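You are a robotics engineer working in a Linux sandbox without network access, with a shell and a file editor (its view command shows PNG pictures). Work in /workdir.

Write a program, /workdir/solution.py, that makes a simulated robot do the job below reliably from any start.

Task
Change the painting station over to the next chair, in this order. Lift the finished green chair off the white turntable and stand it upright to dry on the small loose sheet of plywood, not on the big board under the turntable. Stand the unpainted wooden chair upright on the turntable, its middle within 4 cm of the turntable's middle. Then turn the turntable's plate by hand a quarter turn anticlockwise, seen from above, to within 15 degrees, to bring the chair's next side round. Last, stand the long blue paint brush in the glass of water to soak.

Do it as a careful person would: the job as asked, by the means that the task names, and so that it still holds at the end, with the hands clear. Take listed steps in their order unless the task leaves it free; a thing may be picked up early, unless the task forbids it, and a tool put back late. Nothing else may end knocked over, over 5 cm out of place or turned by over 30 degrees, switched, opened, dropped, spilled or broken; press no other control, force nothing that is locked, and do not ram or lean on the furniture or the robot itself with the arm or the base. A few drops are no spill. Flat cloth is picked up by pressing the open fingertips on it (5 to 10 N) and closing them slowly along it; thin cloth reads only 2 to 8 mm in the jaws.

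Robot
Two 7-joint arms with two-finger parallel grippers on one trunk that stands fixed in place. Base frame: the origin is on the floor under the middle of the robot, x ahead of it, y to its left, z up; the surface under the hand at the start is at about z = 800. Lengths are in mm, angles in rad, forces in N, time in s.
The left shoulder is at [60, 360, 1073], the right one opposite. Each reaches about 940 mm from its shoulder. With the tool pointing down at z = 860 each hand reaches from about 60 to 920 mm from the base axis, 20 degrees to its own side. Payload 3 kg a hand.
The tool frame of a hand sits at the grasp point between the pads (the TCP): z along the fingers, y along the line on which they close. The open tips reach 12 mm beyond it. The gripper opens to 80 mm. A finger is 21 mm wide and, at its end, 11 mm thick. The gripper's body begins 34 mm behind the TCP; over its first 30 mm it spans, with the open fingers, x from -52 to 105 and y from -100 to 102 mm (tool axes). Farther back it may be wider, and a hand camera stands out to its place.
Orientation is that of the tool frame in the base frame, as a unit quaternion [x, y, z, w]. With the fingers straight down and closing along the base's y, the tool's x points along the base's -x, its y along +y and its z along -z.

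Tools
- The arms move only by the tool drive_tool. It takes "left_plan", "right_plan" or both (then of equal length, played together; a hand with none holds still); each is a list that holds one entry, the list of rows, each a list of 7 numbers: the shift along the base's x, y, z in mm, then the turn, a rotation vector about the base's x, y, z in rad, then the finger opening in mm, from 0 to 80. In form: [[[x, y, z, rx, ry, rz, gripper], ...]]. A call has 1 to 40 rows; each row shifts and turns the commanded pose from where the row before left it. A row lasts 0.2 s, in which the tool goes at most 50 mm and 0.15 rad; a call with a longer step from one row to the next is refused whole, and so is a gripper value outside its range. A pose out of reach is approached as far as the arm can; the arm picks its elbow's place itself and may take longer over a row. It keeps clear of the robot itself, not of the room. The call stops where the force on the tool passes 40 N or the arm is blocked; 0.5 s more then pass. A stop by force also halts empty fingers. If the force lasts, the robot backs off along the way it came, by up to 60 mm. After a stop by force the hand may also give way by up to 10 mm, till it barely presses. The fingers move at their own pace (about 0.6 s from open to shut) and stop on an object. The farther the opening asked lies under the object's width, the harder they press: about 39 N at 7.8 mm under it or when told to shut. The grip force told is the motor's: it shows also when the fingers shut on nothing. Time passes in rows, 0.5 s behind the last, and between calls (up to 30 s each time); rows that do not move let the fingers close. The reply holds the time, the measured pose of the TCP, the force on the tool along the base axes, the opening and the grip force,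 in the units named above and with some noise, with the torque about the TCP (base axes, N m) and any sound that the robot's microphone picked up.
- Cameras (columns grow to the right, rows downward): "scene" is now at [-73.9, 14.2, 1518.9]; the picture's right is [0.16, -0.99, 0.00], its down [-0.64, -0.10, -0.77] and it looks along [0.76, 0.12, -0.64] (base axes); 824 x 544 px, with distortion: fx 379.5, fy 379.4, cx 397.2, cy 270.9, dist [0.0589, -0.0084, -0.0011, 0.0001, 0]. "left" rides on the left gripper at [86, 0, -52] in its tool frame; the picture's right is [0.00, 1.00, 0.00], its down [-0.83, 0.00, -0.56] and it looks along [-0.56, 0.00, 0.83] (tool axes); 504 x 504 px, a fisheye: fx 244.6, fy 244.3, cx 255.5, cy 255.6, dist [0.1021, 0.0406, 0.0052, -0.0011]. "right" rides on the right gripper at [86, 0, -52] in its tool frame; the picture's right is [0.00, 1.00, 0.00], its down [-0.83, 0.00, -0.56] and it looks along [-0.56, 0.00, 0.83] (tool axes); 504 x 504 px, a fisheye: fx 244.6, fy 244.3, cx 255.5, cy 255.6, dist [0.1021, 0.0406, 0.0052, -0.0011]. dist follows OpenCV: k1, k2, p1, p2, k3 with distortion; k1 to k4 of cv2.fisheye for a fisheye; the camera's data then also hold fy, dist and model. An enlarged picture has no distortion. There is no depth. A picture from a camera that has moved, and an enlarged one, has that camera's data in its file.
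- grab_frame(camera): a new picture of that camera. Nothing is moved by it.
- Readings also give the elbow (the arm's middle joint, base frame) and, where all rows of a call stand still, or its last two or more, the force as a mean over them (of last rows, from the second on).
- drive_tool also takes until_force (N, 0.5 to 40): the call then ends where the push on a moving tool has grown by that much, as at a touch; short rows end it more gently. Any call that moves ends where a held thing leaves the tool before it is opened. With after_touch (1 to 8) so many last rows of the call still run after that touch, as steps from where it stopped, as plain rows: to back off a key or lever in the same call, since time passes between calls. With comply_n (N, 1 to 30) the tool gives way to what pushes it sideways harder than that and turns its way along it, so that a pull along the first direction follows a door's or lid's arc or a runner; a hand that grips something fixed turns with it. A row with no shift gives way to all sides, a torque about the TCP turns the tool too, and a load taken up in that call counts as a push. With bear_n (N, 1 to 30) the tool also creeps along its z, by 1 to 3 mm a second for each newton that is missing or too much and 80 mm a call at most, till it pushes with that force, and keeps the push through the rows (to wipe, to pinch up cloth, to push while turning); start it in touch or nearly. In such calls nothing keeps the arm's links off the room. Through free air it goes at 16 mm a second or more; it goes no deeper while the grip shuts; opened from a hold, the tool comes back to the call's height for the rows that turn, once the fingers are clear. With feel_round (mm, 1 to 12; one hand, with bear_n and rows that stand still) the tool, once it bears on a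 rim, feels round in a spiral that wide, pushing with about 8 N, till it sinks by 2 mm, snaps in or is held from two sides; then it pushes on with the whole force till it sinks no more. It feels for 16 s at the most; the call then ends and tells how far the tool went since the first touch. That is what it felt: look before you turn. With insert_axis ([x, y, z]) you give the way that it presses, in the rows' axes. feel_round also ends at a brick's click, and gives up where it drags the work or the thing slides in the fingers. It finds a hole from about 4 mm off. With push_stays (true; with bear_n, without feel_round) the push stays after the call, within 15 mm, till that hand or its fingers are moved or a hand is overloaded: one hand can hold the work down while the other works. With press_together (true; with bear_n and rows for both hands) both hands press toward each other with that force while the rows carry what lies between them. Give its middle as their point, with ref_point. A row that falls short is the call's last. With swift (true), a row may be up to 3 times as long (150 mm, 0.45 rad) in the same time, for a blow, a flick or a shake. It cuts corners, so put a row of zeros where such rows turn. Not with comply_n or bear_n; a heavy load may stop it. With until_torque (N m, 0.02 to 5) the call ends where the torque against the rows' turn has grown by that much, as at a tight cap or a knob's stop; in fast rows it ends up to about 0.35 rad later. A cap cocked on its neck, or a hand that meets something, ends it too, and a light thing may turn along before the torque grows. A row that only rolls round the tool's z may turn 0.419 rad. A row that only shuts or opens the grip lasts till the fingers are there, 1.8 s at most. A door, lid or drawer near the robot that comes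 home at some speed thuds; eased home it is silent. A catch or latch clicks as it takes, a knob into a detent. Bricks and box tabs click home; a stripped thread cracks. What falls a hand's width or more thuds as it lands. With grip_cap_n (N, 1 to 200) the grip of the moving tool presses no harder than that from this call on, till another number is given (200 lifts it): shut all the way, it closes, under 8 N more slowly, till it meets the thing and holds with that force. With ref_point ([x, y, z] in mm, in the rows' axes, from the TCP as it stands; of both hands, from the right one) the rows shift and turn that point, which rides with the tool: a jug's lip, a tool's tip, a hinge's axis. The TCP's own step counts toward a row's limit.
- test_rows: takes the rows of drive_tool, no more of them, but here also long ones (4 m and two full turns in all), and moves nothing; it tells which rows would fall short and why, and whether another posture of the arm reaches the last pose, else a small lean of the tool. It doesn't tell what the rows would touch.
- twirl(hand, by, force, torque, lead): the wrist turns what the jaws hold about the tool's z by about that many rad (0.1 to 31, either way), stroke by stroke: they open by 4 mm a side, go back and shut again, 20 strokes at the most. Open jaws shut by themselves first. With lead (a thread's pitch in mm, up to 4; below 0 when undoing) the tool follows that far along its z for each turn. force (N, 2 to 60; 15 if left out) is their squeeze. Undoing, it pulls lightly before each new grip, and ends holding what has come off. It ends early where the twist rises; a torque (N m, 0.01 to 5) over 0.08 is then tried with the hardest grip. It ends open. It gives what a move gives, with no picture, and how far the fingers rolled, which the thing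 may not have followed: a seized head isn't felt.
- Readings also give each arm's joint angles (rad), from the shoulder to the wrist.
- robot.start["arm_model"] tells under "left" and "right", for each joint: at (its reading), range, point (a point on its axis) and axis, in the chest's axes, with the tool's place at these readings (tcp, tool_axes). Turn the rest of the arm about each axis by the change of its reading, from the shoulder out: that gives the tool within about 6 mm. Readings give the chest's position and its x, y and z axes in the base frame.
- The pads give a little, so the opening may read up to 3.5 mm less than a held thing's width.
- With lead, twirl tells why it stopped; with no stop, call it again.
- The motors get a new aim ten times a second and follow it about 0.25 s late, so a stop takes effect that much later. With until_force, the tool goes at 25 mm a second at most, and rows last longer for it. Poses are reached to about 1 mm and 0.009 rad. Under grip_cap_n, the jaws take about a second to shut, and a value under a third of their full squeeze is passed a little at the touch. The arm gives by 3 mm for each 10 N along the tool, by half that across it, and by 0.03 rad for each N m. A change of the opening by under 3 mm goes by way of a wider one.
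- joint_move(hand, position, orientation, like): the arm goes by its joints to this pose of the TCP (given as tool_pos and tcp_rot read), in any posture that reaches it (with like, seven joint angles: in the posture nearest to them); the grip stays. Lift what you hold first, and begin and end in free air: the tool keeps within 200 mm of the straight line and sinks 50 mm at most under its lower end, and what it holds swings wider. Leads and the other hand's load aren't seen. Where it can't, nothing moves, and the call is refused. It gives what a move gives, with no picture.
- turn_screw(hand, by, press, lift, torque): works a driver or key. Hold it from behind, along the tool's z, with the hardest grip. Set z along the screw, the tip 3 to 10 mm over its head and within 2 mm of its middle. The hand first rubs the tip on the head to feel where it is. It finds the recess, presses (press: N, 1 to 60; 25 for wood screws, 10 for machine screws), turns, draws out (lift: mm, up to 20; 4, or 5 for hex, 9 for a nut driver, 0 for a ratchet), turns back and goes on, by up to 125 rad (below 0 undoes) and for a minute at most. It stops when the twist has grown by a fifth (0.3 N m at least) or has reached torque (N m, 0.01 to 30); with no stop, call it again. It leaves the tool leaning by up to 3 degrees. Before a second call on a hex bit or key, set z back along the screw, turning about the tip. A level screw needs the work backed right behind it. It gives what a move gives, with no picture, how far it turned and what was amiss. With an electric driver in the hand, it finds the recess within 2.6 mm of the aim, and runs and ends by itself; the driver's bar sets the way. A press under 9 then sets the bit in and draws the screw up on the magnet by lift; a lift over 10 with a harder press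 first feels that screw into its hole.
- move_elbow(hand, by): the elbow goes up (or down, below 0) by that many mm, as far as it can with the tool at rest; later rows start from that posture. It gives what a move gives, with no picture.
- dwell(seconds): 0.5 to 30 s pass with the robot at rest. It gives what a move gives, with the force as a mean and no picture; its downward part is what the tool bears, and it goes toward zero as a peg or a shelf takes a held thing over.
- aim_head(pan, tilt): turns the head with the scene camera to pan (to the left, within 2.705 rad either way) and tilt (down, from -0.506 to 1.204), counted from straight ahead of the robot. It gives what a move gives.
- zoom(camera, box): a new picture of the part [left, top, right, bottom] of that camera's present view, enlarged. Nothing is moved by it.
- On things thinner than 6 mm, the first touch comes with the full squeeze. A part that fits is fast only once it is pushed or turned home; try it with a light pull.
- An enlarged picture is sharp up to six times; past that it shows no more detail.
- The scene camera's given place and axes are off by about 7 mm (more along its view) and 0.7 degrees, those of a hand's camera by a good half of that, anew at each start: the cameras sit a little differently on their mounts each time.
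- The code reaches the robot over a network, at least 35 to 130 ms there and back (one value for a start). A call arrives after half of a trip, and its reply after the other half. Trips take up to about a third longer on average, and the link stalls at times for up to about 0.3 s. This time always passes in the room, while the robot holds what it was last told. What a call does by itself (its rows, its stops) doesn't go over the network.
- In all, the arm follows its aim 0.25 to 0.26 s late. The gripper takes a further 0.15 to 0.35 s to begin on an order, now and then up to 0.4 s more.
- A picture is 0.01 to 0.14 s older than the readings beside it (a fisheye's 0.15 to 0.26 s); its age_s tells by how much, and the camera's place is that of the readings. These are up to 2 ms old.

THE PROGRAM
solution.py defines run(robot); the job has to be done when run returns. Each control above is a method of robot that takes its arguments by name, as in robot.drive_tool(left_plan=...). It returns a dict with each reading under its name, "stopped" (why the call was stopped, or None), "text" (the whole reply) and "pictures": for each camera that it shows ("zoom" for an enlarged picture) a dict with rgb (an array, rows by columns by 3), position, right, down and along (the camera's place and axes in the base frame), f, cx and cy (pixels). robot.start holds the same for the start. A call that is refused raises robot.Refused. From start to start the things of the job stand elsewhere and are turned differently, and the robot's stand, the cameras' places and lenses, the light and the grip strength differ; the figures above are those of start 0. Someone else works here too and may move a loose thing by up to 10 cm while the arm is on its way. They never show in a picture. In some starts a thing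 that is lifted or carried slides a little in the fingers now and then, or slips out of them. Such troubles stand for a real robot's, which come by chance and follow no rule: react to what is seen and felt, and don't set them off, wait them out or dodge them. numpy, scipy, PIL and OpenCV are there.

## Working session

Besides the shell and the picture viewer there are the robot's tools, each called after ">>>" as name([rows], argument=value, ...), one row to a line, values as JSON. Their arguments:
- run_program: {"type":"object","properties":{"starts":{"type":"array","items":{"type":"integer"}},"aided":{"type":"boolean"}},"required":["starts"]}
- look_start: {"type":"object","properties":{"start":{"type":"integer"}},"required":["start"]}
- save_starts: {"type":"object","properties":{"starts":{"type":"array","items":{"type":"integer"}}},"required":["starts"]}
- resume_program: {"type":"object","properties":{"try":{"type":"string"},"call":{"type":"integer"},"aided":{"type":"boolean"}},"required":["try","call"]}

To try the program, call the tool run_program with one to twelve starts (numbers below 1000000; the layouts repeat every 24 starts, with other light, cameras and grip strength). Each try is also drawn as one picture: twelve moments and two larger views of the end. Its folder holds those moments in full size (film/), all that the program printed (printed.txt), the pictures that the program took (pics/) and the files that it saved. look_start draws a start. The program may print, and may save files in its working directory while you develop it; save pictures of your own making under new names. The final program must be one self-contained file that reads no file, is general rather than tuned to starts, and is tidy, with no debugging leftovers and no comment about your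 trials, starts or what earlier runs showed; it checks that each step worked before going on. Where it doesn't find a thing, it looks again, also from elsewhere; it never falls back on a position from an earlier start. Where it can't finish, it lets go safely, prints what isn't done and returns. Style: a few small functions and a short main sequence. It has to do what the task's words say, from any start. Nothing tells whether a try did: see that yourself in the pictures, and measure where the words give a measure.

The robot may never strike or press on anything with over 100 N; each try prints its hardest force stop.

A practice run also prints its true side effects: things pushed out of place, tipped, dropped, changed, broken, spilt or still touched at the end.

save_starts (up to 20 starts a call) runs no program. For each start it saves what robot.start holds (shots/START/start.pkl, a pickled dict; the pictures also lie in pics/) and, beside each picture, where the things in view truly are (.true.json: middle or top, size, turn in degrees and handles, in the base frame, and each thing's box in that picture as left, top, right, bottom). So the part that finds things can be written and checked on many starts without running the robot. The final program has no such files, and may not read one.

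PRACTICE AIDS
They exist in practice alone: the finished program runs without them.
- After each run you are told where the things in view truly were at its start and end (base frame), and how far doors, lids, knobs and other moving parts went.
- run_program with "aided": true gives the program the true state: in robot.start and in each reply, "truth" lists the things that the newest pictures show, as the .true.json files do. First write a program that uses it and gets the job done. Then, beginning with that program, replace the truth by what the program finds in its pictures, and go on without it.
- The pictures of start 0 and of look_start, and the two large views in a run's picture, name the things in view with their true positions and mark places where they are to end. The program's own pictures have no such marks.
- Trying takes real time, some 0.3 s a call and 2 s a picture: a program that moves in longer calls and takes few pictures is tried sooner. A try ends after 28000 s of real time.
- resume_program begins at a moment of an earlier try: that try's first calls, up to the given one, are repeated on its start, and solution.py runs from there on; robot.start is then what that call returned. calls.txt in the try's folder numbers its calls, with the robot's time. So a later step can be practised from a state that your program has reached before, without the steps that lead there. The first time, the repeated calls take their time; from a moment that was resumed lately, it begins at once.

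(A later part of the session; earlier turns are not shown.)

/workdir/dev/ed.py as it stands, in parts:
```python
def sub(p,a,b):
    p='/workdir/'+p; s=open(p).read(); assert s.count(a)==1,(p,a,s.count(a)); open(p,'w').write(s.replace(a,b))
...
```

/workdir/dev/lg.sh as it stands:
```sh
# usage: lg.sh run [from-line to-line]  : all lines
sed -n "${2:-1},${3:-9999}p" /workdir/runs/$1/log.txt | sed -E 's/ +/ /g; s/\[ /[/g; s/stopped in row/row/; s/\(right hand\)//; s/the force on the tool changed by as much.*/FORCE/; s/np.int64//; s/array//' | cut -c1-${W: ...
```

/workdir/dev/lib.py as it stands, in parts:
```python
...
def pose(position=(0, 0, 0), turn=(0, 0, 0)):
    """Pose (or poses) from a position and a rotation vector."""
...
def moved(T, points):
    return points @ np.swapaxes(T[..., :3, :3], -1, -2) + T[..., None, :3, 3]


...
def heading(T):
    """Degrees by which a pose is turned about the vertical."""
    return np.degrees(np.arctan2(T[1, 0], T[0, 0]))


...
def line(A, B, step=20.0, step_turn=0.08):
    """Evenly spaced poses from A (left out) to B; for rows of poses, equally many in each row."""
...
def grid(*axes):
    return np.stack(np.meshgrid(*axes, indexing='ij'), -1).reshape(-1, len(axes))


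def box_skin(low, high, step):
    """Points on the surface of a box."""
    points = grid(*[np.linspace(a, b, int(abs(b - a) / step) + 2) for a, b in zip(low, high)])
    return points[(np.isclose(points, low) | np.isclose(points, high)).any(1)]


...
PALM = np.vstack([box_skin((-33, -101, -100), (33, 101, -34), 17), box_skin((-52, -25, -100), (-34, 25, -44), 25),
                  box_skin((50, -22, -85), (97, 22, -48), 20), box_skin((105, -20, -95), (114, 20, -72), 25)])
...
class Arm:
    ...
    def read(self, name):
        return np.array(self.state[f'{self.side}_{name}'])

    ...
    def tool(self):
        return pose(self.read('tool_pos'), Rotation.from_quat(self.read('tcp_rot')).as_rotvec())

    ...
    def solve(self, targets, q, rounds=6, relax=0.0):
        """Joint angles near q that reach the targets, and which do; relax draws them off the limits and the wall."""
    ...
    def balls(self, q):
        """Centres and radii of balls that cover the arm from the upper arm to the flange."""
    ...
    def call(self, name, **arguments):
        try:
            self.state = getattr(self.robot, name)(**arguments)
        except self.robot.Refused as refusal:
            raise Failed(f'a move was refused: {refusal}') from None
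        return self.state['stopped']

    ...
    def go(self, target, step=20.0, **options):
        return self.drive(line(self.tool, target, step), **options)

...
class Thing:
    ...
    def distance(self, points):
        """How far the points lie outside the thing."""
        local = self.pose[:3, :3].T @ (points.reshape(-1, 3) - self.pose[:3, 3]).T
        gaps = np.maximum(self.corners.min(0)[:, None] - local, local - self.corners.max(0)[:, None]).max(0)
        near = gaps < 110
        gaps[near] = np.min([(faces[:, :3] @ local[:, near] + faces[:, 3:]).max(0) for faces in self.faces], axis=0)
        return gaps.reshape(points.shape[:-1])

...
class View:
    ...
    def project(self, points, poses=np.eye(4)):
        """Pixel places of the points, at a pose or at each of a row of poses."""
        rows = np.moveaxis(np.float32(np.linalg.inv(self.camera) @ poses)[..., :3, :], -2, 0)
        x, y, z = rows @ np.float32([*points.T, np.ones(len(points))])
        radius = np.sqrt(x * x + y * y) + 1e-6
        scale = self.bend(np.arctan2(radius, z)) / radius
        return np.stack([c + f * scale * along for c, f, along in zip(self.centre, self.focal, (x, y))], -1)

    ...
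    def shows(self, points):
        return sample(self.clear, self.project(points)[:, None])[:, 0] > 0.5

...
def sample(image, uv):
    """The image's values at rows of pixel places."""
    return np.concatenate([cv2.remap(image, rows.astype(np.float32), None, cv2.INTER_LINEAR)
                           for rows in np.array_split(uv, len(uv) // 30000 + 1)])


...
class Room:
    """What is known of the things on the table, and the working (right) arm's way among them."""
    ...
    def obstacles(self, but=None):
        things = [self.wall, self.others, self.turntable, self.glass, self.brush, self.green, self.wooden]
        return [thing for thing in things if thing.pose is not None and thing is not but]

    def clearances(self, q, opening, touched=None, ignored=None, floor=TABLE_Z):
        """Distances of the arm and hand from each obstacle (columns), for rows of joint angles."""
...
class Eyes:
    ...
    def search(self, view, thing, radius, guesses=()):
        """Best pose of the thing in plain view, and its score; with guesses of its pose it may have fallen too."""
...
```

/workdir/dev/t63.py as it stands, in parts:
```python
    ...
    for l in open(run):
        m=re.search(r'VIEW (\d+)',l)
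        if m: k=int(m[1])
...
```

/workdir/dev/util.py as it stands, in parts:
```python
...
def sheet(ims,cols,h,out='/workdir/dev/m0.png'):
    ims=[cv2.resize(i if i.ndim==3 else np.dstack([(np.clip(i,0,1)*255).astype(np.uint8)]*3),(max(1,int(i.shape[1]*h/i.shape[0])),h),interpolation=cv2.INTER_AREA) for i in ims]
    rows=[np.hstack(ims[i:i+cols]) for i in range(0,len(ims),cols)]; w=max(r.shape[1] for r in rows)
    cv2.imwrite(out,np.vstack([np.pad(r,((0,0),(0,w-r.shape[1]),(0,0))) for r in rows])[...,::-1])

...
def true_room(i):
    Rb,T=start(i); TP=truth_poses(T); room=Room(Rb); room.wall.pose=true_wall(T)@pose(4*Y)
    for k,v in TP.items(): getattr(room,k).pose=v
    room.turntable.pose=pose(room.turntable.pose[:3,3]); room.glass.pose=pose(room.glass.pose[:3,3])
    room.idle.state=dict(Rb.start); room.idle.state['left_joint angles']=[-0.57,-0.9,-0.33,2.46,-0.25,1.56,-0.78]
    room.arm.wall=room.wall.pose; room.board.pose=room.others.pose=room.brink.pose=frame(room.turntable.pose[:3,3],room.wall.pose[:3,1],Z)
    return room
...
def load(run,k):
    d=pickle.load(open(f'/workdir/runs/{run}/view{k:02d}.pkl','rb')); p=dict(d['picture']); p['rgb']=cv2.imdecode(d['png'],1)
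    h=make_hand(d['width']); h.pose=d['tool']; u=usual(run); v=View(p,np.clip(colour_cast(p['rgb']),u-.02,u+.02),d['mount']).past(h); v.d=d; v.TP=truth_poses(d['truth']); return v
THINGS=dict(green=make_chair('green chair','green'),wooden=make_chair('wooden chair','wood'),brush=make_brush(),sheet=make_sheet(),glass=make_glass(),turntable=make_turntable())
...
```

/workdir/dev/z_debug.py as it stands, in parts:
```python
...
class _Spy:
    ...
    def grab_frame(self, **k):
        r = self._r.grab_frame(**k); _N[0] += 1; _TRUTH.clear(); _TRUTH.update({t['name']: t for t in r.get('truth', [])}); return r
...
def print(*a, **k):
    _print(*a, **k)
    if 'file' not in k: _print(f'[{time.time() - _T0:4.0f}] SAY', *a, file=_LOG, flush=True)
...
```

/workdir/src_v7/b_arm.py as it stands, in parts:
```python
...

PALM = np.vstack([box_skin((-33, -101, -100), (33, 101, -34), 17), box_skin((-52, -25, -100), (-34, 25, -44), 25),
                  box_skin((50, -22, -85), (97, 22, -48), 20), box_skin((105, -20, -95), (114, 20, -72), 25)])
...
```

View /workdir/dev/m0.png

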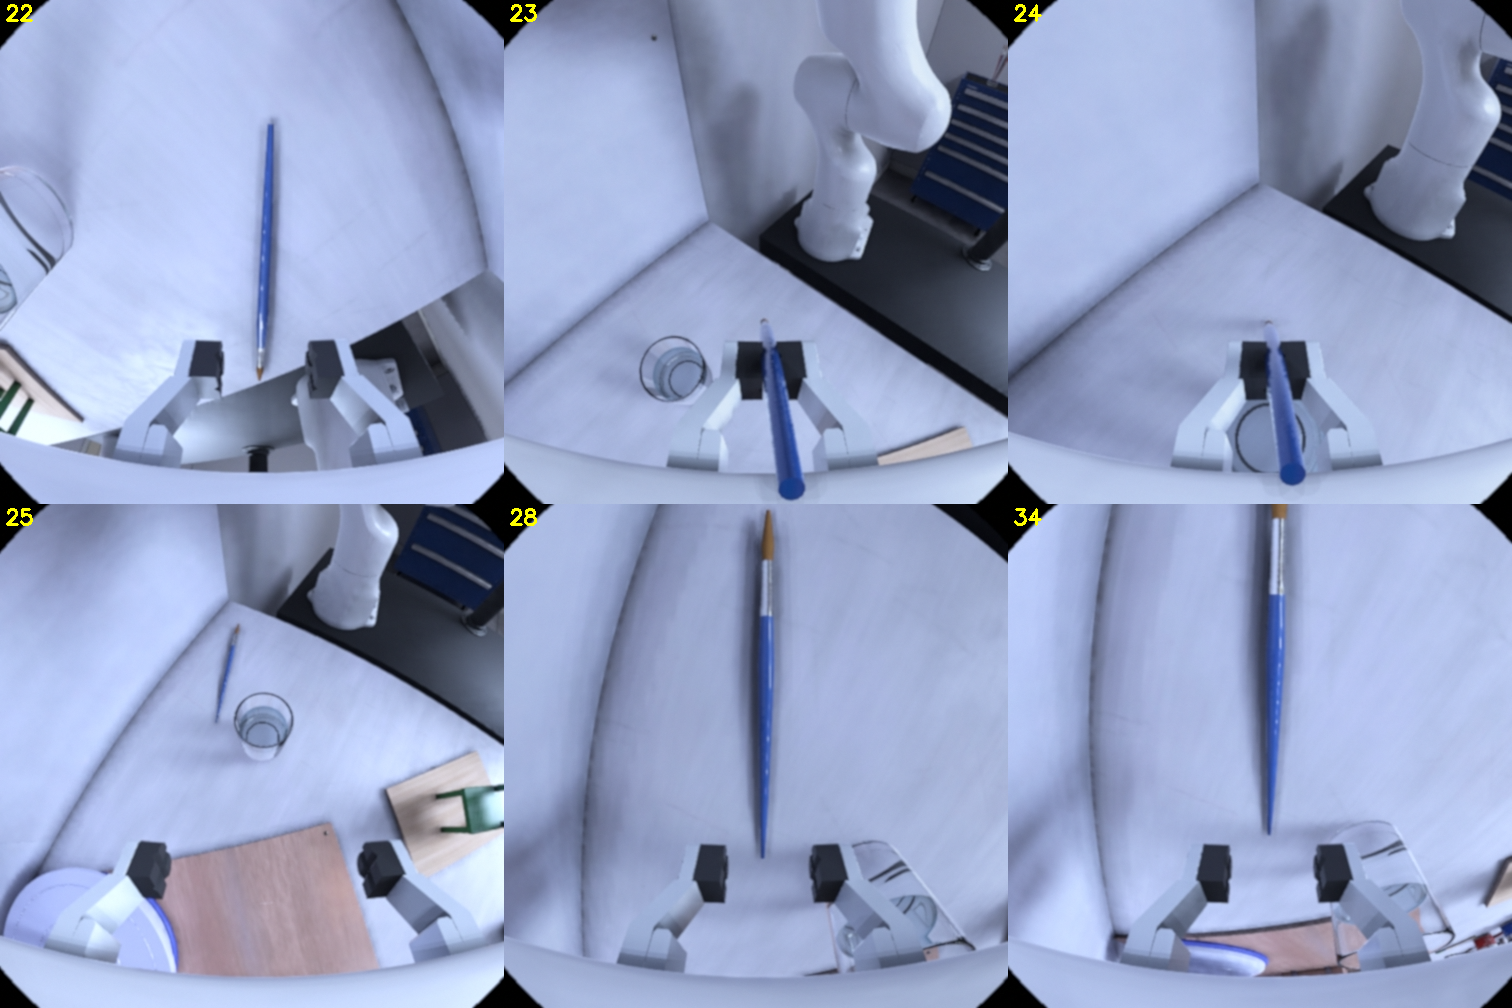

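View /workdir/runs/035_start208/film.png

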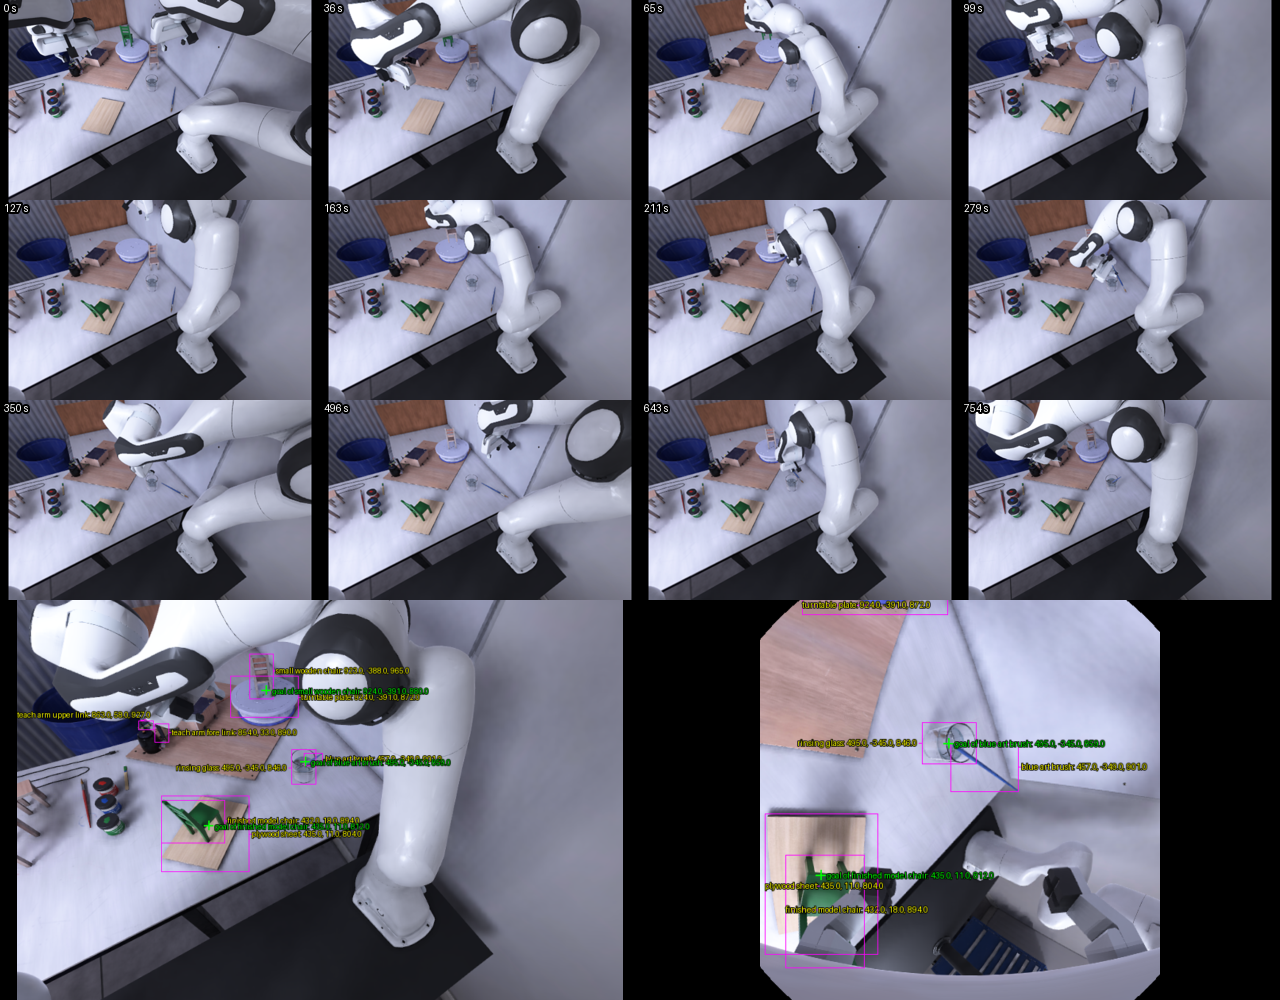

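```bash
cd /workdir; grep -h "wall" runs/035_start208/log.txt | head -2; sed -n '139p;153p;167p' runs/035_start208/calls.txt | cut -c1-400; W=190 sh dev/lg.sh 035_start208 222 345 | grep -E "PLAN|FORCE|pick|SAY"; 
cat > dev/t78.py <<'E'
from util import *
run='035_start208'
room=true_room(208%24)
d=pickle.load(open(f'/workdir/runs/{run}/view28.pkl','rb'))
print('true wall',room.wall.pose[:3,3],heading(room.wall.pose))
for t in room.things+[room.wall]: t.pose=d['poses'][t.name]
print('seen wall',room.wall.pose[:3,3],heading(room.wall.pose))
print([t.name for t in room.obstacles()])
for k,p in ((28,(439.5,-458.6,855.8)),(34,(442.4,-457.4,827.4))):
    d=pickle.load(open(f'/workdir/runs/{run}/view{k}.pkl','rb'))
    T=d['tool'].copy(); T[:3,3]=p
    q,ok=room.arm.solve(T[None],d['q'][None],20)
    print(q,ok,room.clearances(q,34,room.brush))
    c,r=room.arm.balls(q); print('balls-wall',room.wall.distance(c)-r); print('balls-glass',room.glass.distance(c)-r)
    P=moved(T,PALM); print('palm wall',room.wall.distance(P).min(),'glass',room.glass.distance(P).min(), np.linalg.solve(T,np.r_[room.glass.pose[:3,3]+92*Z,1]))
E
cd dev; OMP_NUM_THREADS=1 python3 t78.py
```

```text
[   4] wall [  60.2 -572.3  800. ] 0.2 mount [-5.5 -3.   6.5]
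139 314.6 s drive_tool
153 339.8 s drive_tool
167 393.2 s drive_tool
[729] SAY Trying again: the hand did not get round the brush
[842] PLAN brush to board ((1), 6, ([-37., 0., 9.]), 'z', [0.0, 0.0, -1.0])
[876] #182 drive r t 449.3 [442.4 -457.9 819.6] F [-0.8 -0.6 0.3] w 33.4 {'until_force': 2.2} row 6 : FORCE
[886] pick RAISED Failed('the jaws closed to 0 mm, not on the brush')
[886] SAY Trying again: the jaws closed to 0 mm, not on the brush
[995] PLAN brush to board ((1), 6, ([-37., 0., 9.]), 'z', [0.0, 0.0, -1.0])
[1032] #199 drive r t 508.7 [441.5 -457. 818.4] F [-0.2 -0.2 -0.6] w 33.8 {'until_force': 2.2} row 6 : FORCE
[1041] pick RAISED Failed('the jaws closed to 0 mm, not on the brush')
[1041] SAY Trying again: the jaws closed to 0 mm, not on the brush
[1113] PLAN brush to board ((11), 6, ([-52., 0., 9.]), 'z', [0.0, 0.0, -1.0])
[1151] #215 drive r t 566.8 [448.8 -454.4 842.3] F [0. -0.1 0. ] w 33.7 {'until_force': 3} row 12 : FORCE
[1156] pick RAISED Failed('the hand did not get round the brush')
[1156] SAY Trying again: the hand did not get round the brush
[1236] PLAN brush to board ((1), 6, ([-37., 0., 9.]), 'z', [0.0, 0.0, -1.0])
[1275] #230 drive r t 624.4 [441.6 -457. 811.9] F [-1.8 0.9 -0.1] w 34.2 {'until_force': 2.2} row 15 : FORCE
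[1278] pick ok
[1299] #239 drive r t 642.6 [651.3 -439.6 813.2] F [-1.4 0.1 0.2] w 4.8 {'until_force': 2.2} row 27 : FORCE
[1331] PLAN brush to glass ((21), 6, ([-76., 0., 9.]), 'z', [0.0, 0.0, -1.0])
[1364] #256 drive r t 689.8 [683.8 -439.4 811.9] F [-0.3 -0.4 -0.2] w 33.4 {'until_force': 2.2} row 16 : FORCE
[1367] pick ok
[1430] #270 drive r t 733.5 [456.2 -346.3 993.9] F [-0.4 -0.4 -1.2] w 3.4 {'until_force': 2.2} row 23 : FORCE
true wall [ 924. -574.  800.] 0.0
seen wall [  60.2  -572.34  800.  ] 0.1624870696007829
['wall', 'other things', 'turntable', 'glass', 'brush', 'green chair', 'wooden chair']
[[-0.02  0.07 -0.19  2.6  -0.2   0.69 -0.43]] [ True] [[104.46  70.02  81.46  10.28 145.87 239.26   7.87  74.77 207.35 297.62 179.4  487.09]]
balls-wall [[146.73 158.34  99.74 113.92  44.34 101.82  87.59  73.36  72.96  76.74  80.52  85.36]]
balls-glass [[431.19 424.86 425.69 122.79 130.14 335.82 259.37 182.92  37.46  76.12 114.78 145.78]]
palm wall 10.278976141472494 glass 7.870958923415429 [-80.54  83.76 -58.65   1.  ]
[[ 0.07  0.12 -0.3   2.74  0.12  0.29 -0.73]] [ True] [[ 80.4   51.19  55.34   7.77 141.58 274.97  16.79  54.72 217.84 314.9  165.43 488.8 ]]
balls-wall [[149.92 160.7  102.22 118.12  52.17 105.13  91.8   78.47  61.76  61.73  61.7   63.68]]
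balls-glass [[429.93 419.86 421.87  84.17  84.03 321.92 235.98 150.04  26.    53.4   93.4  125.4 ]]
palm wall 7.774248852886869 glass 16.791868533348847 [-89.92  83.71 -64.31   1.  ]
```

```bash
cd /workdir; for r in runs/0{12,13,15,28,30,31,35}_*; do a=$(grep -c "PLAN brush" $r/log.txt); b=$(grep -c "did not get round" $r/log.txt); c=$(grep -c "slipped out" $r/log.txt); [ $a -gt 1 -o $b -gt 0 ] && echo "$r brushplans $a notround $b slipped $c: $(grep -h 'SAY Trying' $r/log.txt | sed 's/.*again: //' | sort | uniq -c | tr '\n' ';' | sed -E 's/ +/ /g' | cut -c1-220)"; done
```

```text
runs/012_start101 brushplans 2 notround 0 slipped 0: 
runs/012_start115 brushplans 2 notround 0 slipped 0:  1 the hand was stopped: stopped in row 19 (right hand): the held thing left the tool; the commanded pose is now the measured one; 1 the hand was stopped: stopped in row 21 (right hand): the held thing left the tool; the
runs/012_start118 brushplans 3 notround 0 slipped 0:  1 there is no way to set the brush down;
runs/013_start121 brushplans 2 notround 0 slipped 0: 
runs/013_start122 brushplans 12 notround 0 slipped 0:  11 the jaws closed to 0 mm, not on the brush;
runs/013_start123 brushplans 2 notround 0 slipped 0:  1 the brush is not where it was; 1 the hand was stopped: stopped in row 11 (right hand): the held thing left the tool; the commanded pose is now the measured one;
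runs/013_start133 brushplans 3 notround 0 slipped 0:  1 the hand was stopped: stopped in row 21 (right hand): the held thing left the tool; the commanded pose is now the measured one; 1 the hand was stopped: stopped in row 29 (right hand): the held thing left the tool; the
runs/013_start143 brushplans 2 notround 0 slipped 0:  1 the hand was stopped: stopped in row 10 (right hand): the held thing left the tool; the commanded pose is now the measured one; 1 the hand was stopped: stopped in row 30 (right hand): the held thing left the tool; the
runs/015_start122 brushplans 4 notround 0 slipped 0:  1 the hand was stopped: stopped in row 10 (right hand): the held thing left the tool; the commanded pose is now the measured one; 1 the hand was stopped: stopped in row 15 (right hand): the held thing left the tool; the
runs/028_start200 brushplans 2 notround 0 slipped 0:  1 the brush is not where it was;
runs/028_start204 brushplans 2 notround 0 slipped 0:  1 the hand was stopped: stopped in row 9 (right hand): the held thing left the tool; the commanded pose is now the measured one;
runs/028_start205 brushplans 2 notround 0 slipped 0: 
runs/030_start213 brushplans 2 notround 0 slipped 0:  1 the arm fell short of a pose; 2 the hand was stopped: stopped in row 14 (right hand): the held thing left the tool; the commanded pose is now the measured one; 1 the hand was stopped: stopped in row 17 (right hand): t
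runs/030_start214 brushplans 2 notround 0 slipped 0:  1 the hand was stopped: stopped in row 28 (right hand): the held thing left the tool; the commanded pose is now the measured one;
runs/030_start217 brushplans 2 notround 0 slipped 0:  1 the hand was stopped: stopped in row 15 (right hand): the held thing left the tool; the commanded pose is now the measured one; 1 the hand was stopped: stopped in row 9 (right hand): the held thing left the tool; the 
runs/030_start218 brushplans 2 notround 0 slipped 0: 
runs/030_start219 brushplans 2 notround 0 slipped 0: 
runs/030_start220 brushplans 2 notround 0 slipped 0:  1 the hand was stopped: stopped in row 20 (right hand): the held thing left the tool; the commanded pose is now the measured one;
runs/030_start221 brushplans 2 notround 0 slipped 0: 
runs/035_start201 brushplans 1 notround 2 slipped 0:  1 test drop; 1 the hand did not get round the green chair;
runs/035_start203 brushplans 2 notround 0 slipped 0:  1 test drop; 1 the hand was stopped: stopped in row 10 (right hand): the held thing left the tool; the commanded pose is now the measured one;
runs/035_start204 brushplans 2 notround 0 slipped 2:  1 test drop; 1 the brush is not where it was; 1 the hand was stopped: stopped in row 6 (right hand): the held thing left the tool; the commanded pose is now the measured one; 1 the wooden chair has slipped out;
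runs/035_start205 brushplans 7 notround 0 slipped 0:  1 test drop; 1 the jaws closed to 0 mm, not on the brush;
runs/035_start208 brushplans 9 notround 8 slipped 0:  4 the hand did not get round the brush; 1 the hand was stopped: stopped in row 10 (right hand): the held thing left the tool; the commanded pose is now the measured one; 2 the jaws closed to 0 mm, not on the brush;
```

```bash
cd /workdir; cat > dev/z_probe.py <<'E'

def run(robot):
    np.set_printoptions(suppress=True, precision=2, linewidth=200)
    room = Room.__new__(Room)
    class A(Arm):
        def __init__(self, robot):
            self.robot, self.side, self.state, self.opening = robot, 'right', robot.start, 34.0
    arm = A(robot)
    def ft():
        arm.call('dwell', seconds=3)
        return arm.read('ft_force'), arm.read('ft_torque')
    f0, t0 = ft()
    top = arm.tool
    print('start', top[:3, 3], f0, t0, top[:3, :3])
    for dx, dy in ((5, 2.5), (12, 5.5), (12, -0.5), (-8, -3), (0, 8)):
        T = pose((dx, dy, 0)) @ top
        arm.go(T, step=4, until_force=3)
        s = arm.go(pose((0, 0, 819 - T[2, 3])) @ T, step=2, until_force=3)
        print(dx, dy, arm.tool[:3, 3], arm.joints, s)
        if s:
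            print(arm.state['text'][:600])
            arm.go(pose((0, 0, -2.5)) @ arm.tool, step=1)
            f, t = ft(); f, t = f - f0, t - t0
            R = arm.tool[:3, :3]
            print('  F base', f, 'T', t, 'F tool', R.T @ f, 'nearest point of line (tool)', R.T @ np.cross(f, t) / (f @ f) * 1000, arm.tool[:3, 3])
            robot.grab_frame(camera='scene')
        arm.go(T, step=6)
E
cat dev/lib.py dev/z_probe.py > solution.py
```

```text
(no output)
```

>>> resume_program(try="035_start208", call=166)

```text
start 208: the program ran to its end; ended at 465 s after 31 calls; force stops 0; side effects: none; picture: runs/036_start208/film.png
truly, at the start (base frame, mm): finished model chair middle [969.0, -377.0, 965.0], turned -120.0 degrees; plywood sheet middle [435.0, 11.0, 804.0], turned -42.0 degrees; small wooden chair middle [702.0, -475.0, 885.0], turned 69.0 degrees; turntable top [924.0, -391.0, 880.0], turned -180.0 degrees; turntable plate middle [924.0, -391.0, 872.0], turned to 0.0 degrees (shut 0.0, open 90.0); blue art brush middle [340.0, -424.0, 805.0], turned 139.0 degrees; rinsing glass middle [494.0, -346.0, 846.0], turned 62.0 degrees; lid of the green paint middle [570.0, 245.0, 845.0], turned 180.0 degrees; pot of green paint middle [570.0, 245.0, 823.0], turned 180.0 degrees; lid of the blue paint middle [650.0, 245.0, 845.0], turned 180.0 degrees
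truly, at the end (base frame, mm): finished model chair middle [432.0, 19.0, 894.0], turned -146.0 degrees; plywood sheet middle [435.0, 11.0, 804.0], turned -42.0 degrees; small wooden chair middle [922.0, -393.0, 965.0], turned -106.0 degrees; turntable top [924.0, -391.0, 880.0], turned -91.0 degrees; turntable plate middle [924.0, -391.0, 872.0], turned to 88.8 degrees (shut 0.0, open 90.0); blue art brush middle [407.0, -463.0, 804.0], turned -153.0 degrees; rinsing glass middle [494.0, -346.0, 846.0], turned 61.0 degrees
truly, parts that move: turntable plate turns from 0 (shut) to 90 (open) degrees: 0 at the start, -0.2 to 89.1 on the way, 88.8 at the end; teach arm upper link turns from 0 (shut) to 60 (open) degrees: -0 at the start, -0 to -0 on the way, -0 at the end; teach arm fore link turns from 0 (shut) to 100 (open) degrees: 0 at the start, 0 to 0 on the way, 0 at the end; teach arm hand turns from 0 (shut) to 110 (open) degrees: 0 at the start, 0 to 0 on the way, 0 at the end; teach arm swivel turns from 0 (shut) to -45 (open) degrees: -0 at the start, -0 to -0 on the way, -0 at the end
93, -0.99, -0.4, 2.405, -0.335, 1.679, -0.656]
left_elbow: [-157.9, 302.4, 1309.5]
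right_tool_pos: [448.6, -459.4, 833.3]
right_tcp_rot: [-0.197, 0.98, -0.002, 0.002]
right_ft_force: [-0.1, -0.5, -0.6]
right_ft_torque: [-0.01, 0.01, 0.03]
right_width: 33.9
right_grip_force: 0.1
right_joint angles: [0.052, 0.106, -0.283, 2.723, 0.089, 0.312, -0.709]
right_elbow: [171.4, -377.5, 
  F base [ 0.1 -0.3  1.1] T [ 0.14 -0.03  0.01] F tool [ 0.02 -0.32 -1.1 ] nearest point of line (tool) [-66.61  98.65 -29.72] [ 448.7 -459.5  832. ]
-8 -3 [ 429.3 -463.3  818.8] [ 0.03  0.13 -0.27  2.77  0.14  0.26 -0.76] stopped in row 32 (right hand): the force on the tool changed by as much as was asked; the commanded pose now lies on the row's line, as far along as the tool got
t: 441.8
left_tool_pos: [190.5, 608.9, 1222.8]
left_tcp_rot: [-0.001, 1.0, 0.001, 0.0]
left_ft_force: [0.6, -0.8, 0.2]
left_ft_torque: [-0.01, 0.02, -0.02]
left_width: 79.9
left_grip_force: 0.0
left_joint angles: [-0.393, -0.99, -0.4, 2.405, -0.335, 1.679, -0.656]
left_elbow: [-157.9, 302.4, 1309.5]
right_tool_pos: [429.3, -463.3, 818.8]
right_tcp_rot: [-0.193, 0.981, 0.002, 0.0]
right_ft_force: [0.1, 0.2, -0.6]
right_ft_torque: [-0.01, 0.02, -0.03]
right_width: 33.9
right_grip_force: 0.1
right_joint angles: [0.031, 0.126, -0.272, 2.766, 0.14, 0.26, -0.763]
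right_elbow: [179.3, -377.5, 1375.2]
  F base [-0.7  0.6  1.2] T [ 0.01  0.02 -0.05] F tool [ 0.42  0.82 -1.2 ] nearest point of line (tool) [25.63 -0.38  8.72] [ 429.3 -462.7  815. ]
0 8 [ 437.1 -450.2  827.8] [ 0.06  0.1  -0.27  2.76  0.1   0.29 -0.69] stopped in row 28 (right hand): the force on the tool changed by as much as was asked; the commanded pose now lies on the row's line, as far along as the tool got
t: 457.4
left_tool_pos: [190.4, 608.8, 1222.8]
left_tcp_rot: [-0.001, 1.0, 0.001, 0.0]
left_ft_force: [0.4, -0.1, -1.1]
left_ft_torque: [0.02, 0.01, -0.03]
left_width: 79.9
left_grip_force: 0.1
left_joint angles: [-0.393, -0.99, -0.4, 2.405, -0.335, 1.679, -0.656]
left_elbow: [-157.9, 302.4, 1309.5]
right_tool_pos: [437.1, -450.2, 827.8]
right_tcp_rot: [-0.189, 0.982, 0.001, 0.0]
right_ft_force: [-0.3, 0.0, 0.3]
right_ft_torque: [0.02, 0.01, 0.02]
right_width: 33.9
right_grip_force: 0.1
right_joint angles: [0.061, 0.099, -0.274, 2.758, 0.099, 0.291, -0.688]
right_elbow: [171.7, -375.4, 1379.4]
  F base [-0.4 -0.1  1. ] T [ 0.07 -0.05  0.  ] F tool [ 0.41  0.06 -1.  ] nearest point of line (tool) [-61.98  39.66 -22.87] [ 437.3 -450.3  825.7]
```

```bash
cd /workdir; cp dev/lib.py solution.py; grep -vE "^(left|right|t:)" runs/036_start208/printed.txt | cut -c1-220; ls runs/036_start208/pics | tail
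```

```text
start [ 437.3 -459.3  882.2] [-0.3 -0.2  0. ] [-0.01 -0.01  0.03] [[-0.93 -0.38  0.  ]
 [-0.38  0.93  0.  ]
 [-0.    0.   -1.  ]]
5 2.5 [ 442.  -457.1  825.7] [ 0.06  0.12 -0.28  2.74  0.12  0.29 -0.72] stopped in row 30 (right hand): the force on the tool changed by as much as was asked; the commanded pose now lies on the row's line, as far along 
r
  F base [-1. -1.  1.] T [ 0.11 -0.07  0.05] F tool [ 1.3  -0.54 -1.01] nearest point of line (tool) [-26.68  47.14 -59.62] [ 442.3 -456.3  824.8]
12 5.5 [ 449.3 -454.9  842.3] [ 0.06  0.07 -0.29  2.72  0.07  0.35 -0.68] stopped in row 23 (right hand): the force on the tool changed by as much as was asked; the commanded pose now lies on the row's line, as far along
  F base [-1.5  0.1  1.7] T [ 0.2  -0.1   0.09] F tool [ 1.35  0.66 -1.7 ] nearest point of line (tool) [-66.86  72.57 -24.8 ] [ 449.  -455.1  840.4]
12 -0.5 [ 448.6 -459.4  833.3] [ 0.05  0.11 -0.28  2.72  0.09  0.31 -0.71] stopped in row 26 (right hand): the force on the tool changed by as much as was asked; the commanded pose now lies on the row's line, as far alon
  F base [ 0.1 -0.3  1.1] T [ 0.14 -0.03  0.01] F tool [ 0.02 -0.32 -1.1 ] nearest point of line (tool) [-66.61  98.65 -29.72] [ 448.7 -459.5  832. ]
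-8 -3 [ 429.3 -463.3  818.8] [ 0.03  0.13 -0.27  2.77  0.14  0.26 -0.76] stopped in row 32 (right hand): the force on the tool changed by as much as was asked; the commanded pose now lies on the row's line, as far along 
  F base [-0.7  0.6  1.2] T [ 0.01  0.02 -0.05] F tool [ 0.42  0.82 -1.2 ] nearest point of line (tool) [25.63 -0.38  8.72] [ 429.3 -462.7  815. ]
0 8 [ 437.1 -450.2  827.8] [ 0.06  0.1  -0.27  2.76  0.1   0.29 -0.69] stopped in row 28 (right hand): the force on the tool changed by as much as was asked; the commanded pose now lies on the row's line, as far along as
  F base [-0.4 -0.1  1. ] T [ 0.07 -0.05  0.  ] F tool [ 0.41  0.06 -1.  ] nearest point of line (tool) [-61.98  39.66 -22.87] [ 437.3 -450.3  825.7]
208_scene.json
208_scene.png
214_scene.json
214_scene.png
220_scene.json
220_scene.png
226_scene.json
226_scene.png
232_scene.json
232_scene.png
```

```bash
cd /workdir; cat > dev/t79.py <<'E'
from util import *
ims=[]
for f in ['runs/036_start208/pics/214_scene.png','start0/pics/000_scene.png','shots/3/pics/000_scene.png','shots/7/pics/000_scene.png']:
    im=cv2.imread('/workdir/'+f)[...,::-1]; ims.append(np.ascontiguousarray(im))
sheet(ims,2,544)
E
cd dev; python3 t79.py; cat t9.py
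```

```text
# plans for every layout from the truth
from util import *
import lib
def describe(room,thing,goals):
    t0=time.time(); out=[]
    for _ in range(4):
        p=plan_move(room,thing,goals)
        if p is None:
            try: q,a,b=plan_push(room,thing)
            except Failed: out.append('NONE'); thing.pose=goals.base.pose@goals.poses[0]; break
            d=(b-a)[:3,3]; thing.pose=pose(0.72*d)@thing.pose
            out.append(f'PUSH {d[:2].round()} at {moved(np.linalg.inv(pose(-0.72*d)@thing.pose),a[None,:3,3])[0].round()} t{np.degrees(np.arccos(min(1,-a[2,2]))):.0f}'+('' if room.route(q) else ' NOROUTE')); continue
        g=thing.grasps[p.index]; tool=thing.pose@g.tool; q,st=room.arm.postures(tool[None]); stops,gi,cost=plan_carry(room,q[0],thing,g,p.goals)
        cl=room.clearances(q,g.opening,thing).min(); thing.pose=p.goals.base.pose@p.goals.poses[gi]
        out.append(f'{thing.name[:2]}>{p.goals.base.name[:2]} w{g.width} {g.tool[2 if thing.outlined else 0,3]:.0f} t{np.degrees(np.arccos(-tool[2,2])):.0f} cl{cl:.0f} c{p.cost:.1f}'+('' if room.route(p.hover) else ' NOROUTE'))
        if p.goals is goals: break
    return ', '.join(out)+f' {time.time()-t0:.0f}s'
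if __name__=='__main__':
  for i in eval(sys.argv[1]):
    room=true_room(i); out=[]
    lib.bring=lambda room,eyes,thing,goals,arrived: out.append(describe(room,thing,goals))
    move_green_chair(room,None); move_wooden_chair(room,None); soak_brush(room,None)
    print(i,' | '.join(out),flush=True)
```

View /workdir/dev/m0.png

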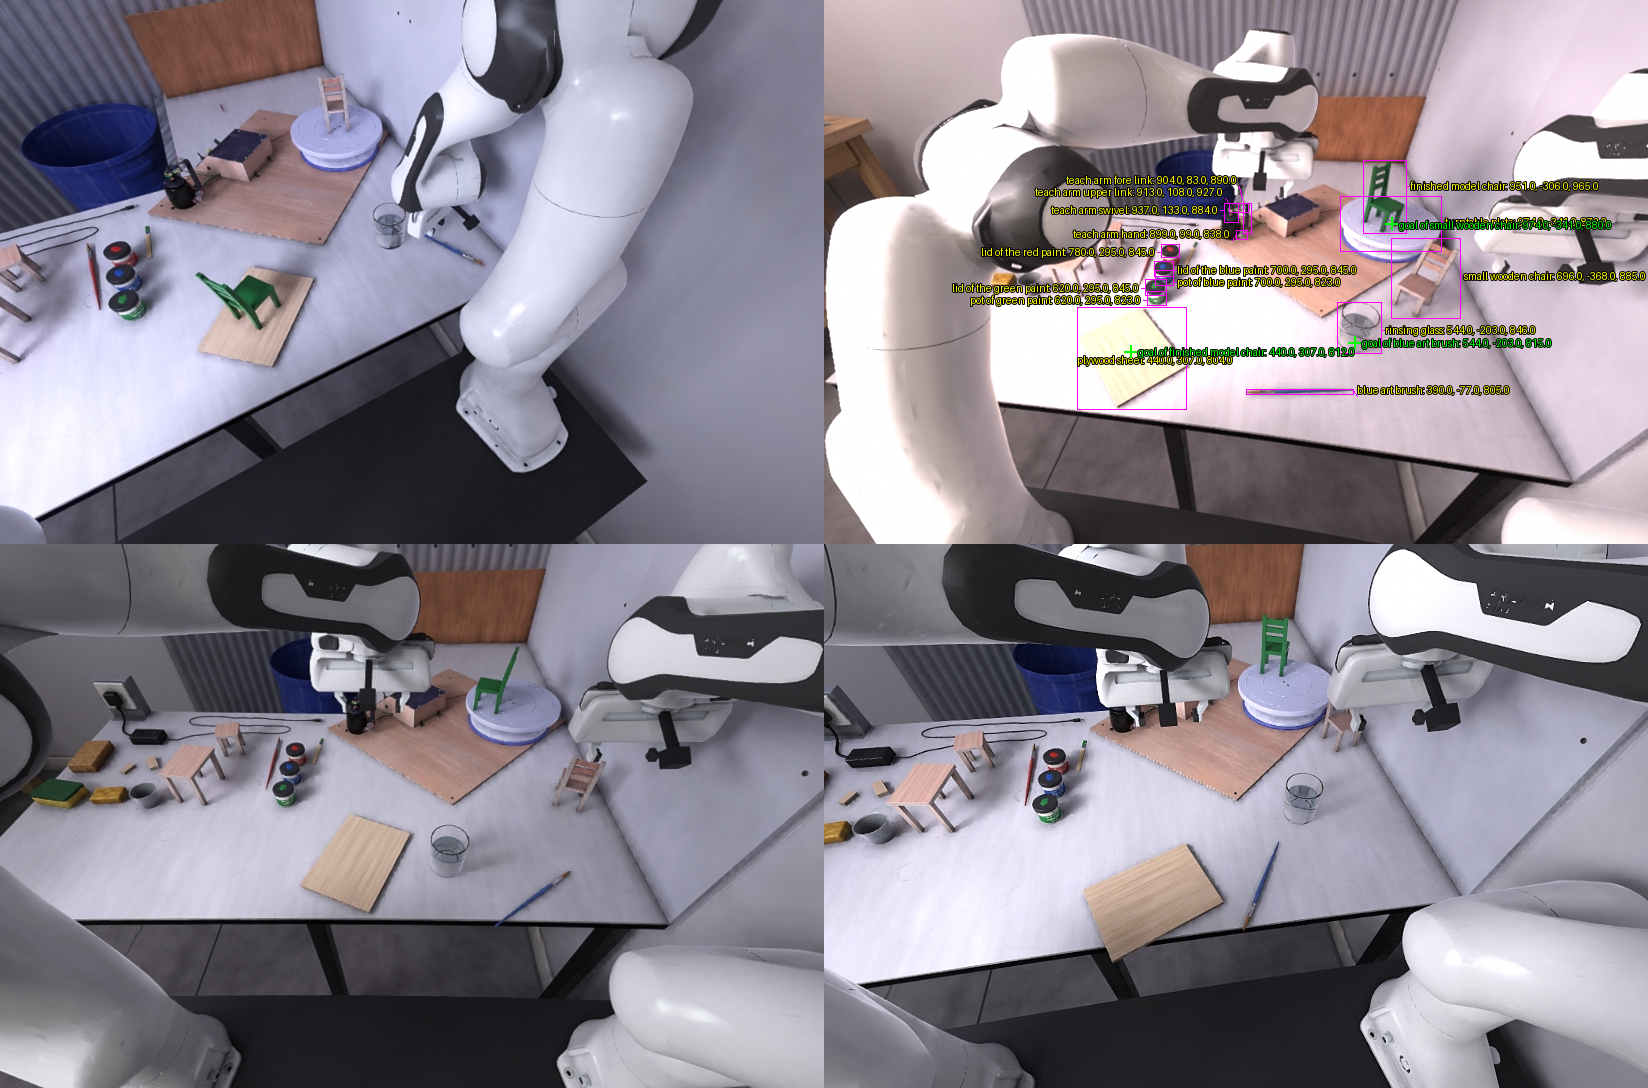

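```bash
cd /workdir; cat dev/ed.py; python3 - <<'E'
import sys; sys.path.insert(0,'dev')
from ed import *
sub('src/b_arm.py',"box_skin((-52, -25, -100), (-34, 25, -44), 25)","box_skin((-55, -72, -100), (-40, 72, -56), 25)")
E
sh dev/mk.sh
cat > dev/t80.py <<'E'
# collect views with the brush held
from util import *
import re
out=[]
for f in sorted(glob.glob('/workdir/runs/0[1-3]*/log.txt')):
    run=f.split('/')[-2]
    if int(run[:3])<12: continue
    held=False; brush=False; last=None; pos=None
    for l in open(f):
        if 'PLAN' in l: brush='PLAN brush' in l; held=False; to=l.split()[5] if brush and ' to ' in l else ''; plan=l
        m=re.search(r'VIEW (\d+)',l)
        if m and held:
            k=int(m[1]); d=pickle.load(open(f'/workdir/runs/{run}/view{k:02d}.pkl','rb'))
            if 2.5<d['width']<10:
                d0=pickle.load(open(f'/workdir/runs/{run}/view{last:02d}.pkl','rb'))
                T=d0['tool'].copy(); T[:3,3]=pos
                if first: hold=np.linalg.solve(d['poses']['brush'],T); first=False
                out.append((run,k,hold,'glass' in plan))
        elif m: last=int(m[1])
        m=re.search(r'drive r t \S+ \[([^\]]*)\]',l)
        if m and not held: pos=np.array(m[1].split(),float)
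        if 'pick ok' in l and brush: held=True; first=True
pickle.dump(out,open('brushheld.pkl','wb')); print(len(out))
ims=[]; seen=set()
for run,k,hold,g in out:
    if (run,k-1) in seen: continue
    seen.add((run,k))
    v=load(run,k); im=v.picture['rgb'].copy()
    at=v.d['tool']@np.linalg.inv(hold)
    for u in v.project(grid((-111,54,85,112),[0],[0]),at): cv2.line(im,(int(u[0])-40,int(u[1])),(int(u[0])-20,int(u[1])),(255,0,0),2)
    im=np.ascontiguousarray(im[:,190:320]); cv2.putText(im,run[1:3]+'_'+run[9:]+f' {k}',(2,14),0,.5,(255,255,0),2); ims.append(im)
print(len(ims)); sheet(ims[:48],16,400); sheet(ims[48:96],16,400,'/workdir/dev/m1.png')
E
cd dev; OMP_NUM_THREADS=1 python3 t80.py
```

```text
def sub(p,a,b):
    p='/workdir/'+p; s=open(p).read(); assert s.count(a)==1,(p,a,s.count(a)); open(p,'w').write(s.replace(a,b))
def between(p,a,b,new):
    p='/workdir/'+p; s=open(p).read(); i=s.index(a); j=s.index(b,i) if b else len(s); open(p,'w').write(s[:i]+new+s[j:])
164
84
```

View /workdir/dev/m0.png

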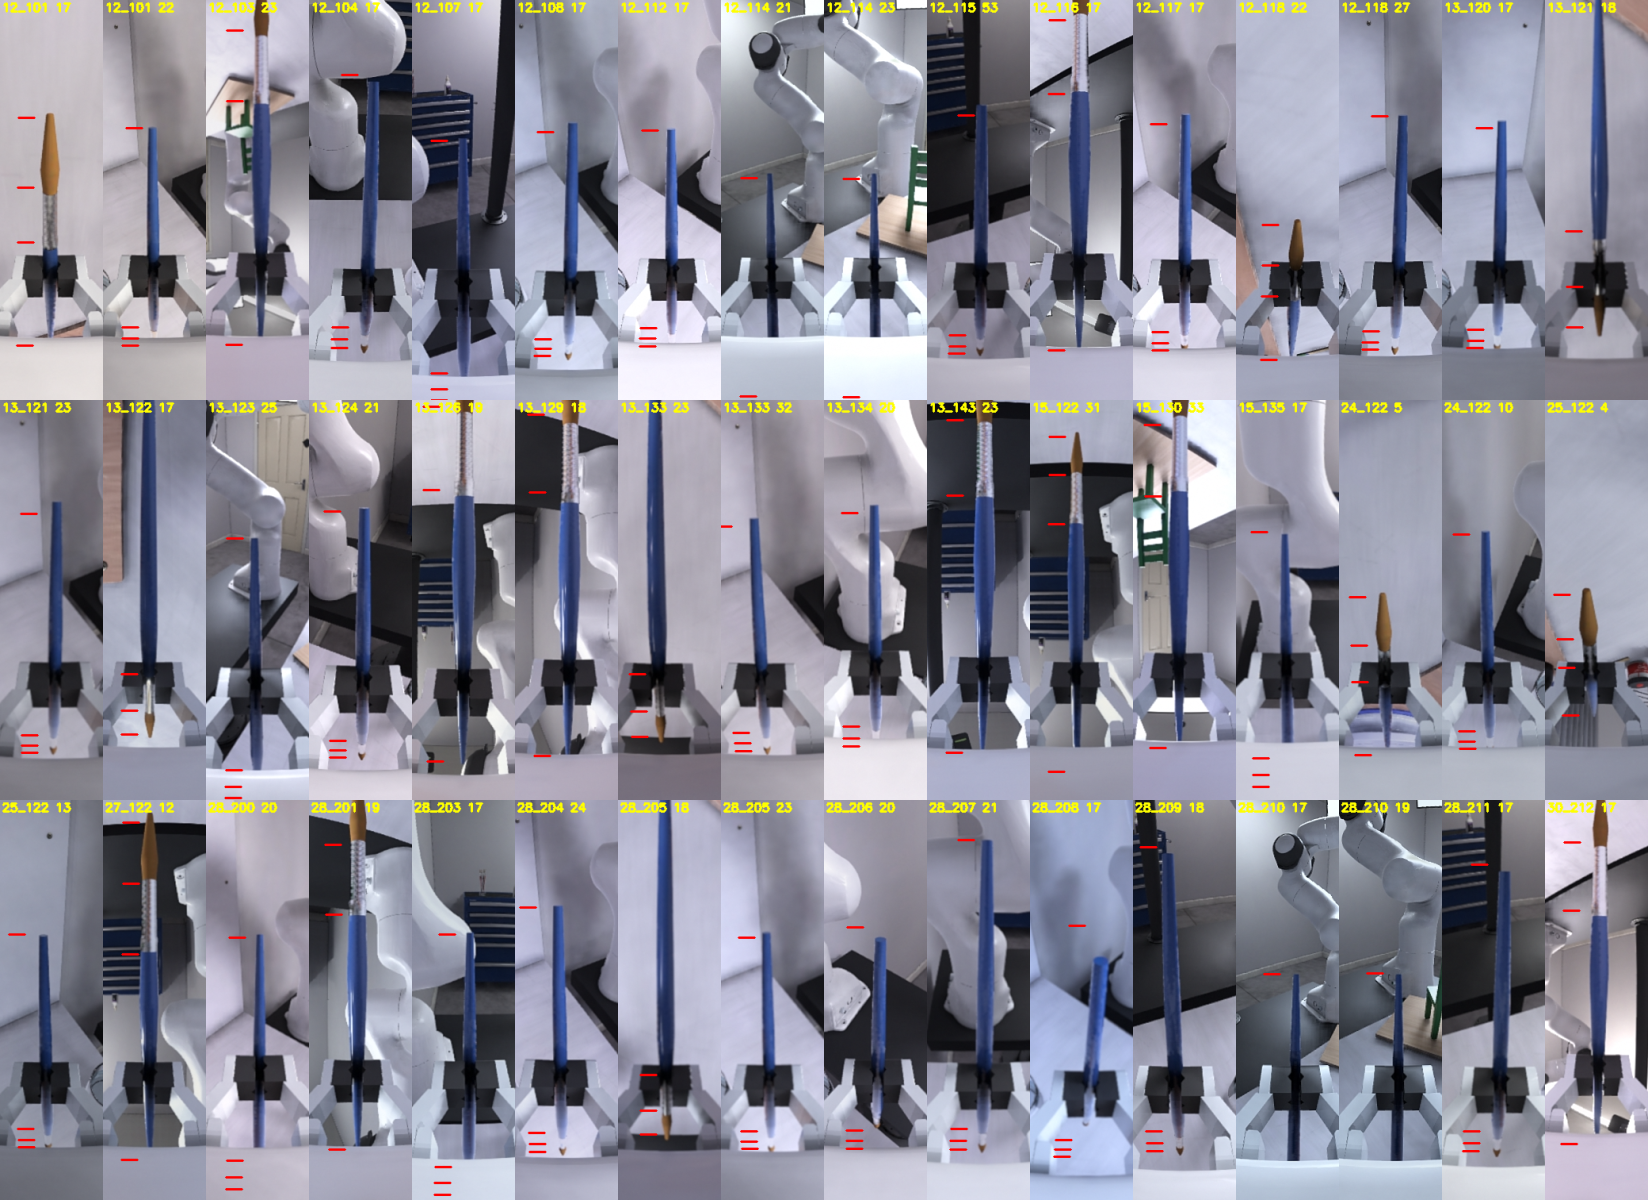

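```bash
cd /workdir; cat > dev/t81.py <<'E'
# radius profile of the brush from held views
from util import *
data=pickle.load(open('brushheld.pkl','rb')); B=THINGS['brush']; acc={}
for run,k,hold,g in data[::2]:
    if '208' in run or '206' in run: continue
    v=load(run,k); at=v.d['tool']@np.linalg.inv(hold)
    for x in range(-108,112,8):
        c=moved(at,np.array([[x,0,0.]]))
        if not v.shows(c)[0] or np.linalg.solve(v.d['tool'],np.r_[c[0],1])[0]<14: continue
        ys=np.arange(-9,9.01,0.1); uv=v.project(grid([x],ys,[0]),at); p=sample(v.colour,uv[None])[0]
        s=np.linalg.norm(p[6:]-p[:-6],axis=1); yy=ys[3:-3]
        b=np.abs(sample(v.colour,uv[None])[0]-np.median(np.r_[p[:10],p[-10:]],axis=0)).sum(1); mid=(b**2)@ys/(b**2).sum()
        l=yy<mid-0.5; r=yy>mid+0.5
        if l.any() and r.any(): acc.setdefault(x,[]).append((yy[r][s[r].argmax()]-yy[l][s[l].argmax()])/2)
for x in sorted(acc): print(x,len(acc[x]),np.percentile(acc[x],[25,50,75]),'model',np.interp(x,[-111,-66,28,94,112.5],[1.3,2.4,4.1,2.8,0.8]).round(2))
E
cd dev; OMP_NUM_THREADS=1 python3 t81.py
```

```text
-108 45 [1.3  1.35 1.4 ] model 1.37
-100 45 [1.55 1.6  2.2 ] model 1.57
-92 46 [1.85 1.9  2.22] model 1.76
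-84 46 [2.   2.1  2.37] model 1.96
-76 45 [2.25 2.35 2.7 ] model 2.16
-68 46 [2.4  2.52 2.79] model 2.35
-60 38 [2.5  2.62 2.79] model 2.51
-52 14 [2.71 2.8  2.87] model 2.65
-44 13 [2.9  2.95 3.  ] model 2.8
-36 9 [2.85 3.1  3.3 ] model 2.94
-28 5 [3.   3.35 3.35] model 3.09
-20 5 [3.25 3.5  3.5 ] model 3.23
-12 17 [2.85 3.35 3.45] model 3.38
-4 22 [3.05 3.47 3.74] model 3.52
4 22 [3.7  3.87 4.  ] model 3.67
12 23 [3.92 4.1  4.25] model 3.81
20 23 [4.12 4.35 4.42] model 3.96
28 24 [4.2  4.25 4.6 ] model 4.1
36 21 [3.95 4.1  4.4 ] model 3.94
44 22 [3.51 3.7  3.94] model 3.78
52 23 [3.02 3.45 3.65] model 3.63
60 21 [2.3  2.55 3.6 ] model 3.47
68 21 [1.   2.2  2.75] model 3.31
76 22 [1.24 2.4  3.16] model 3.15
84 24 [2.7  2.85 3.21] model 3.0
92 18 [3.16 3.25 3.4 ] model 2.84
100 13 [2.4  2.8  2.85] model 2.15
108 9 [1.75 1.85 1.95] model 1.29
```

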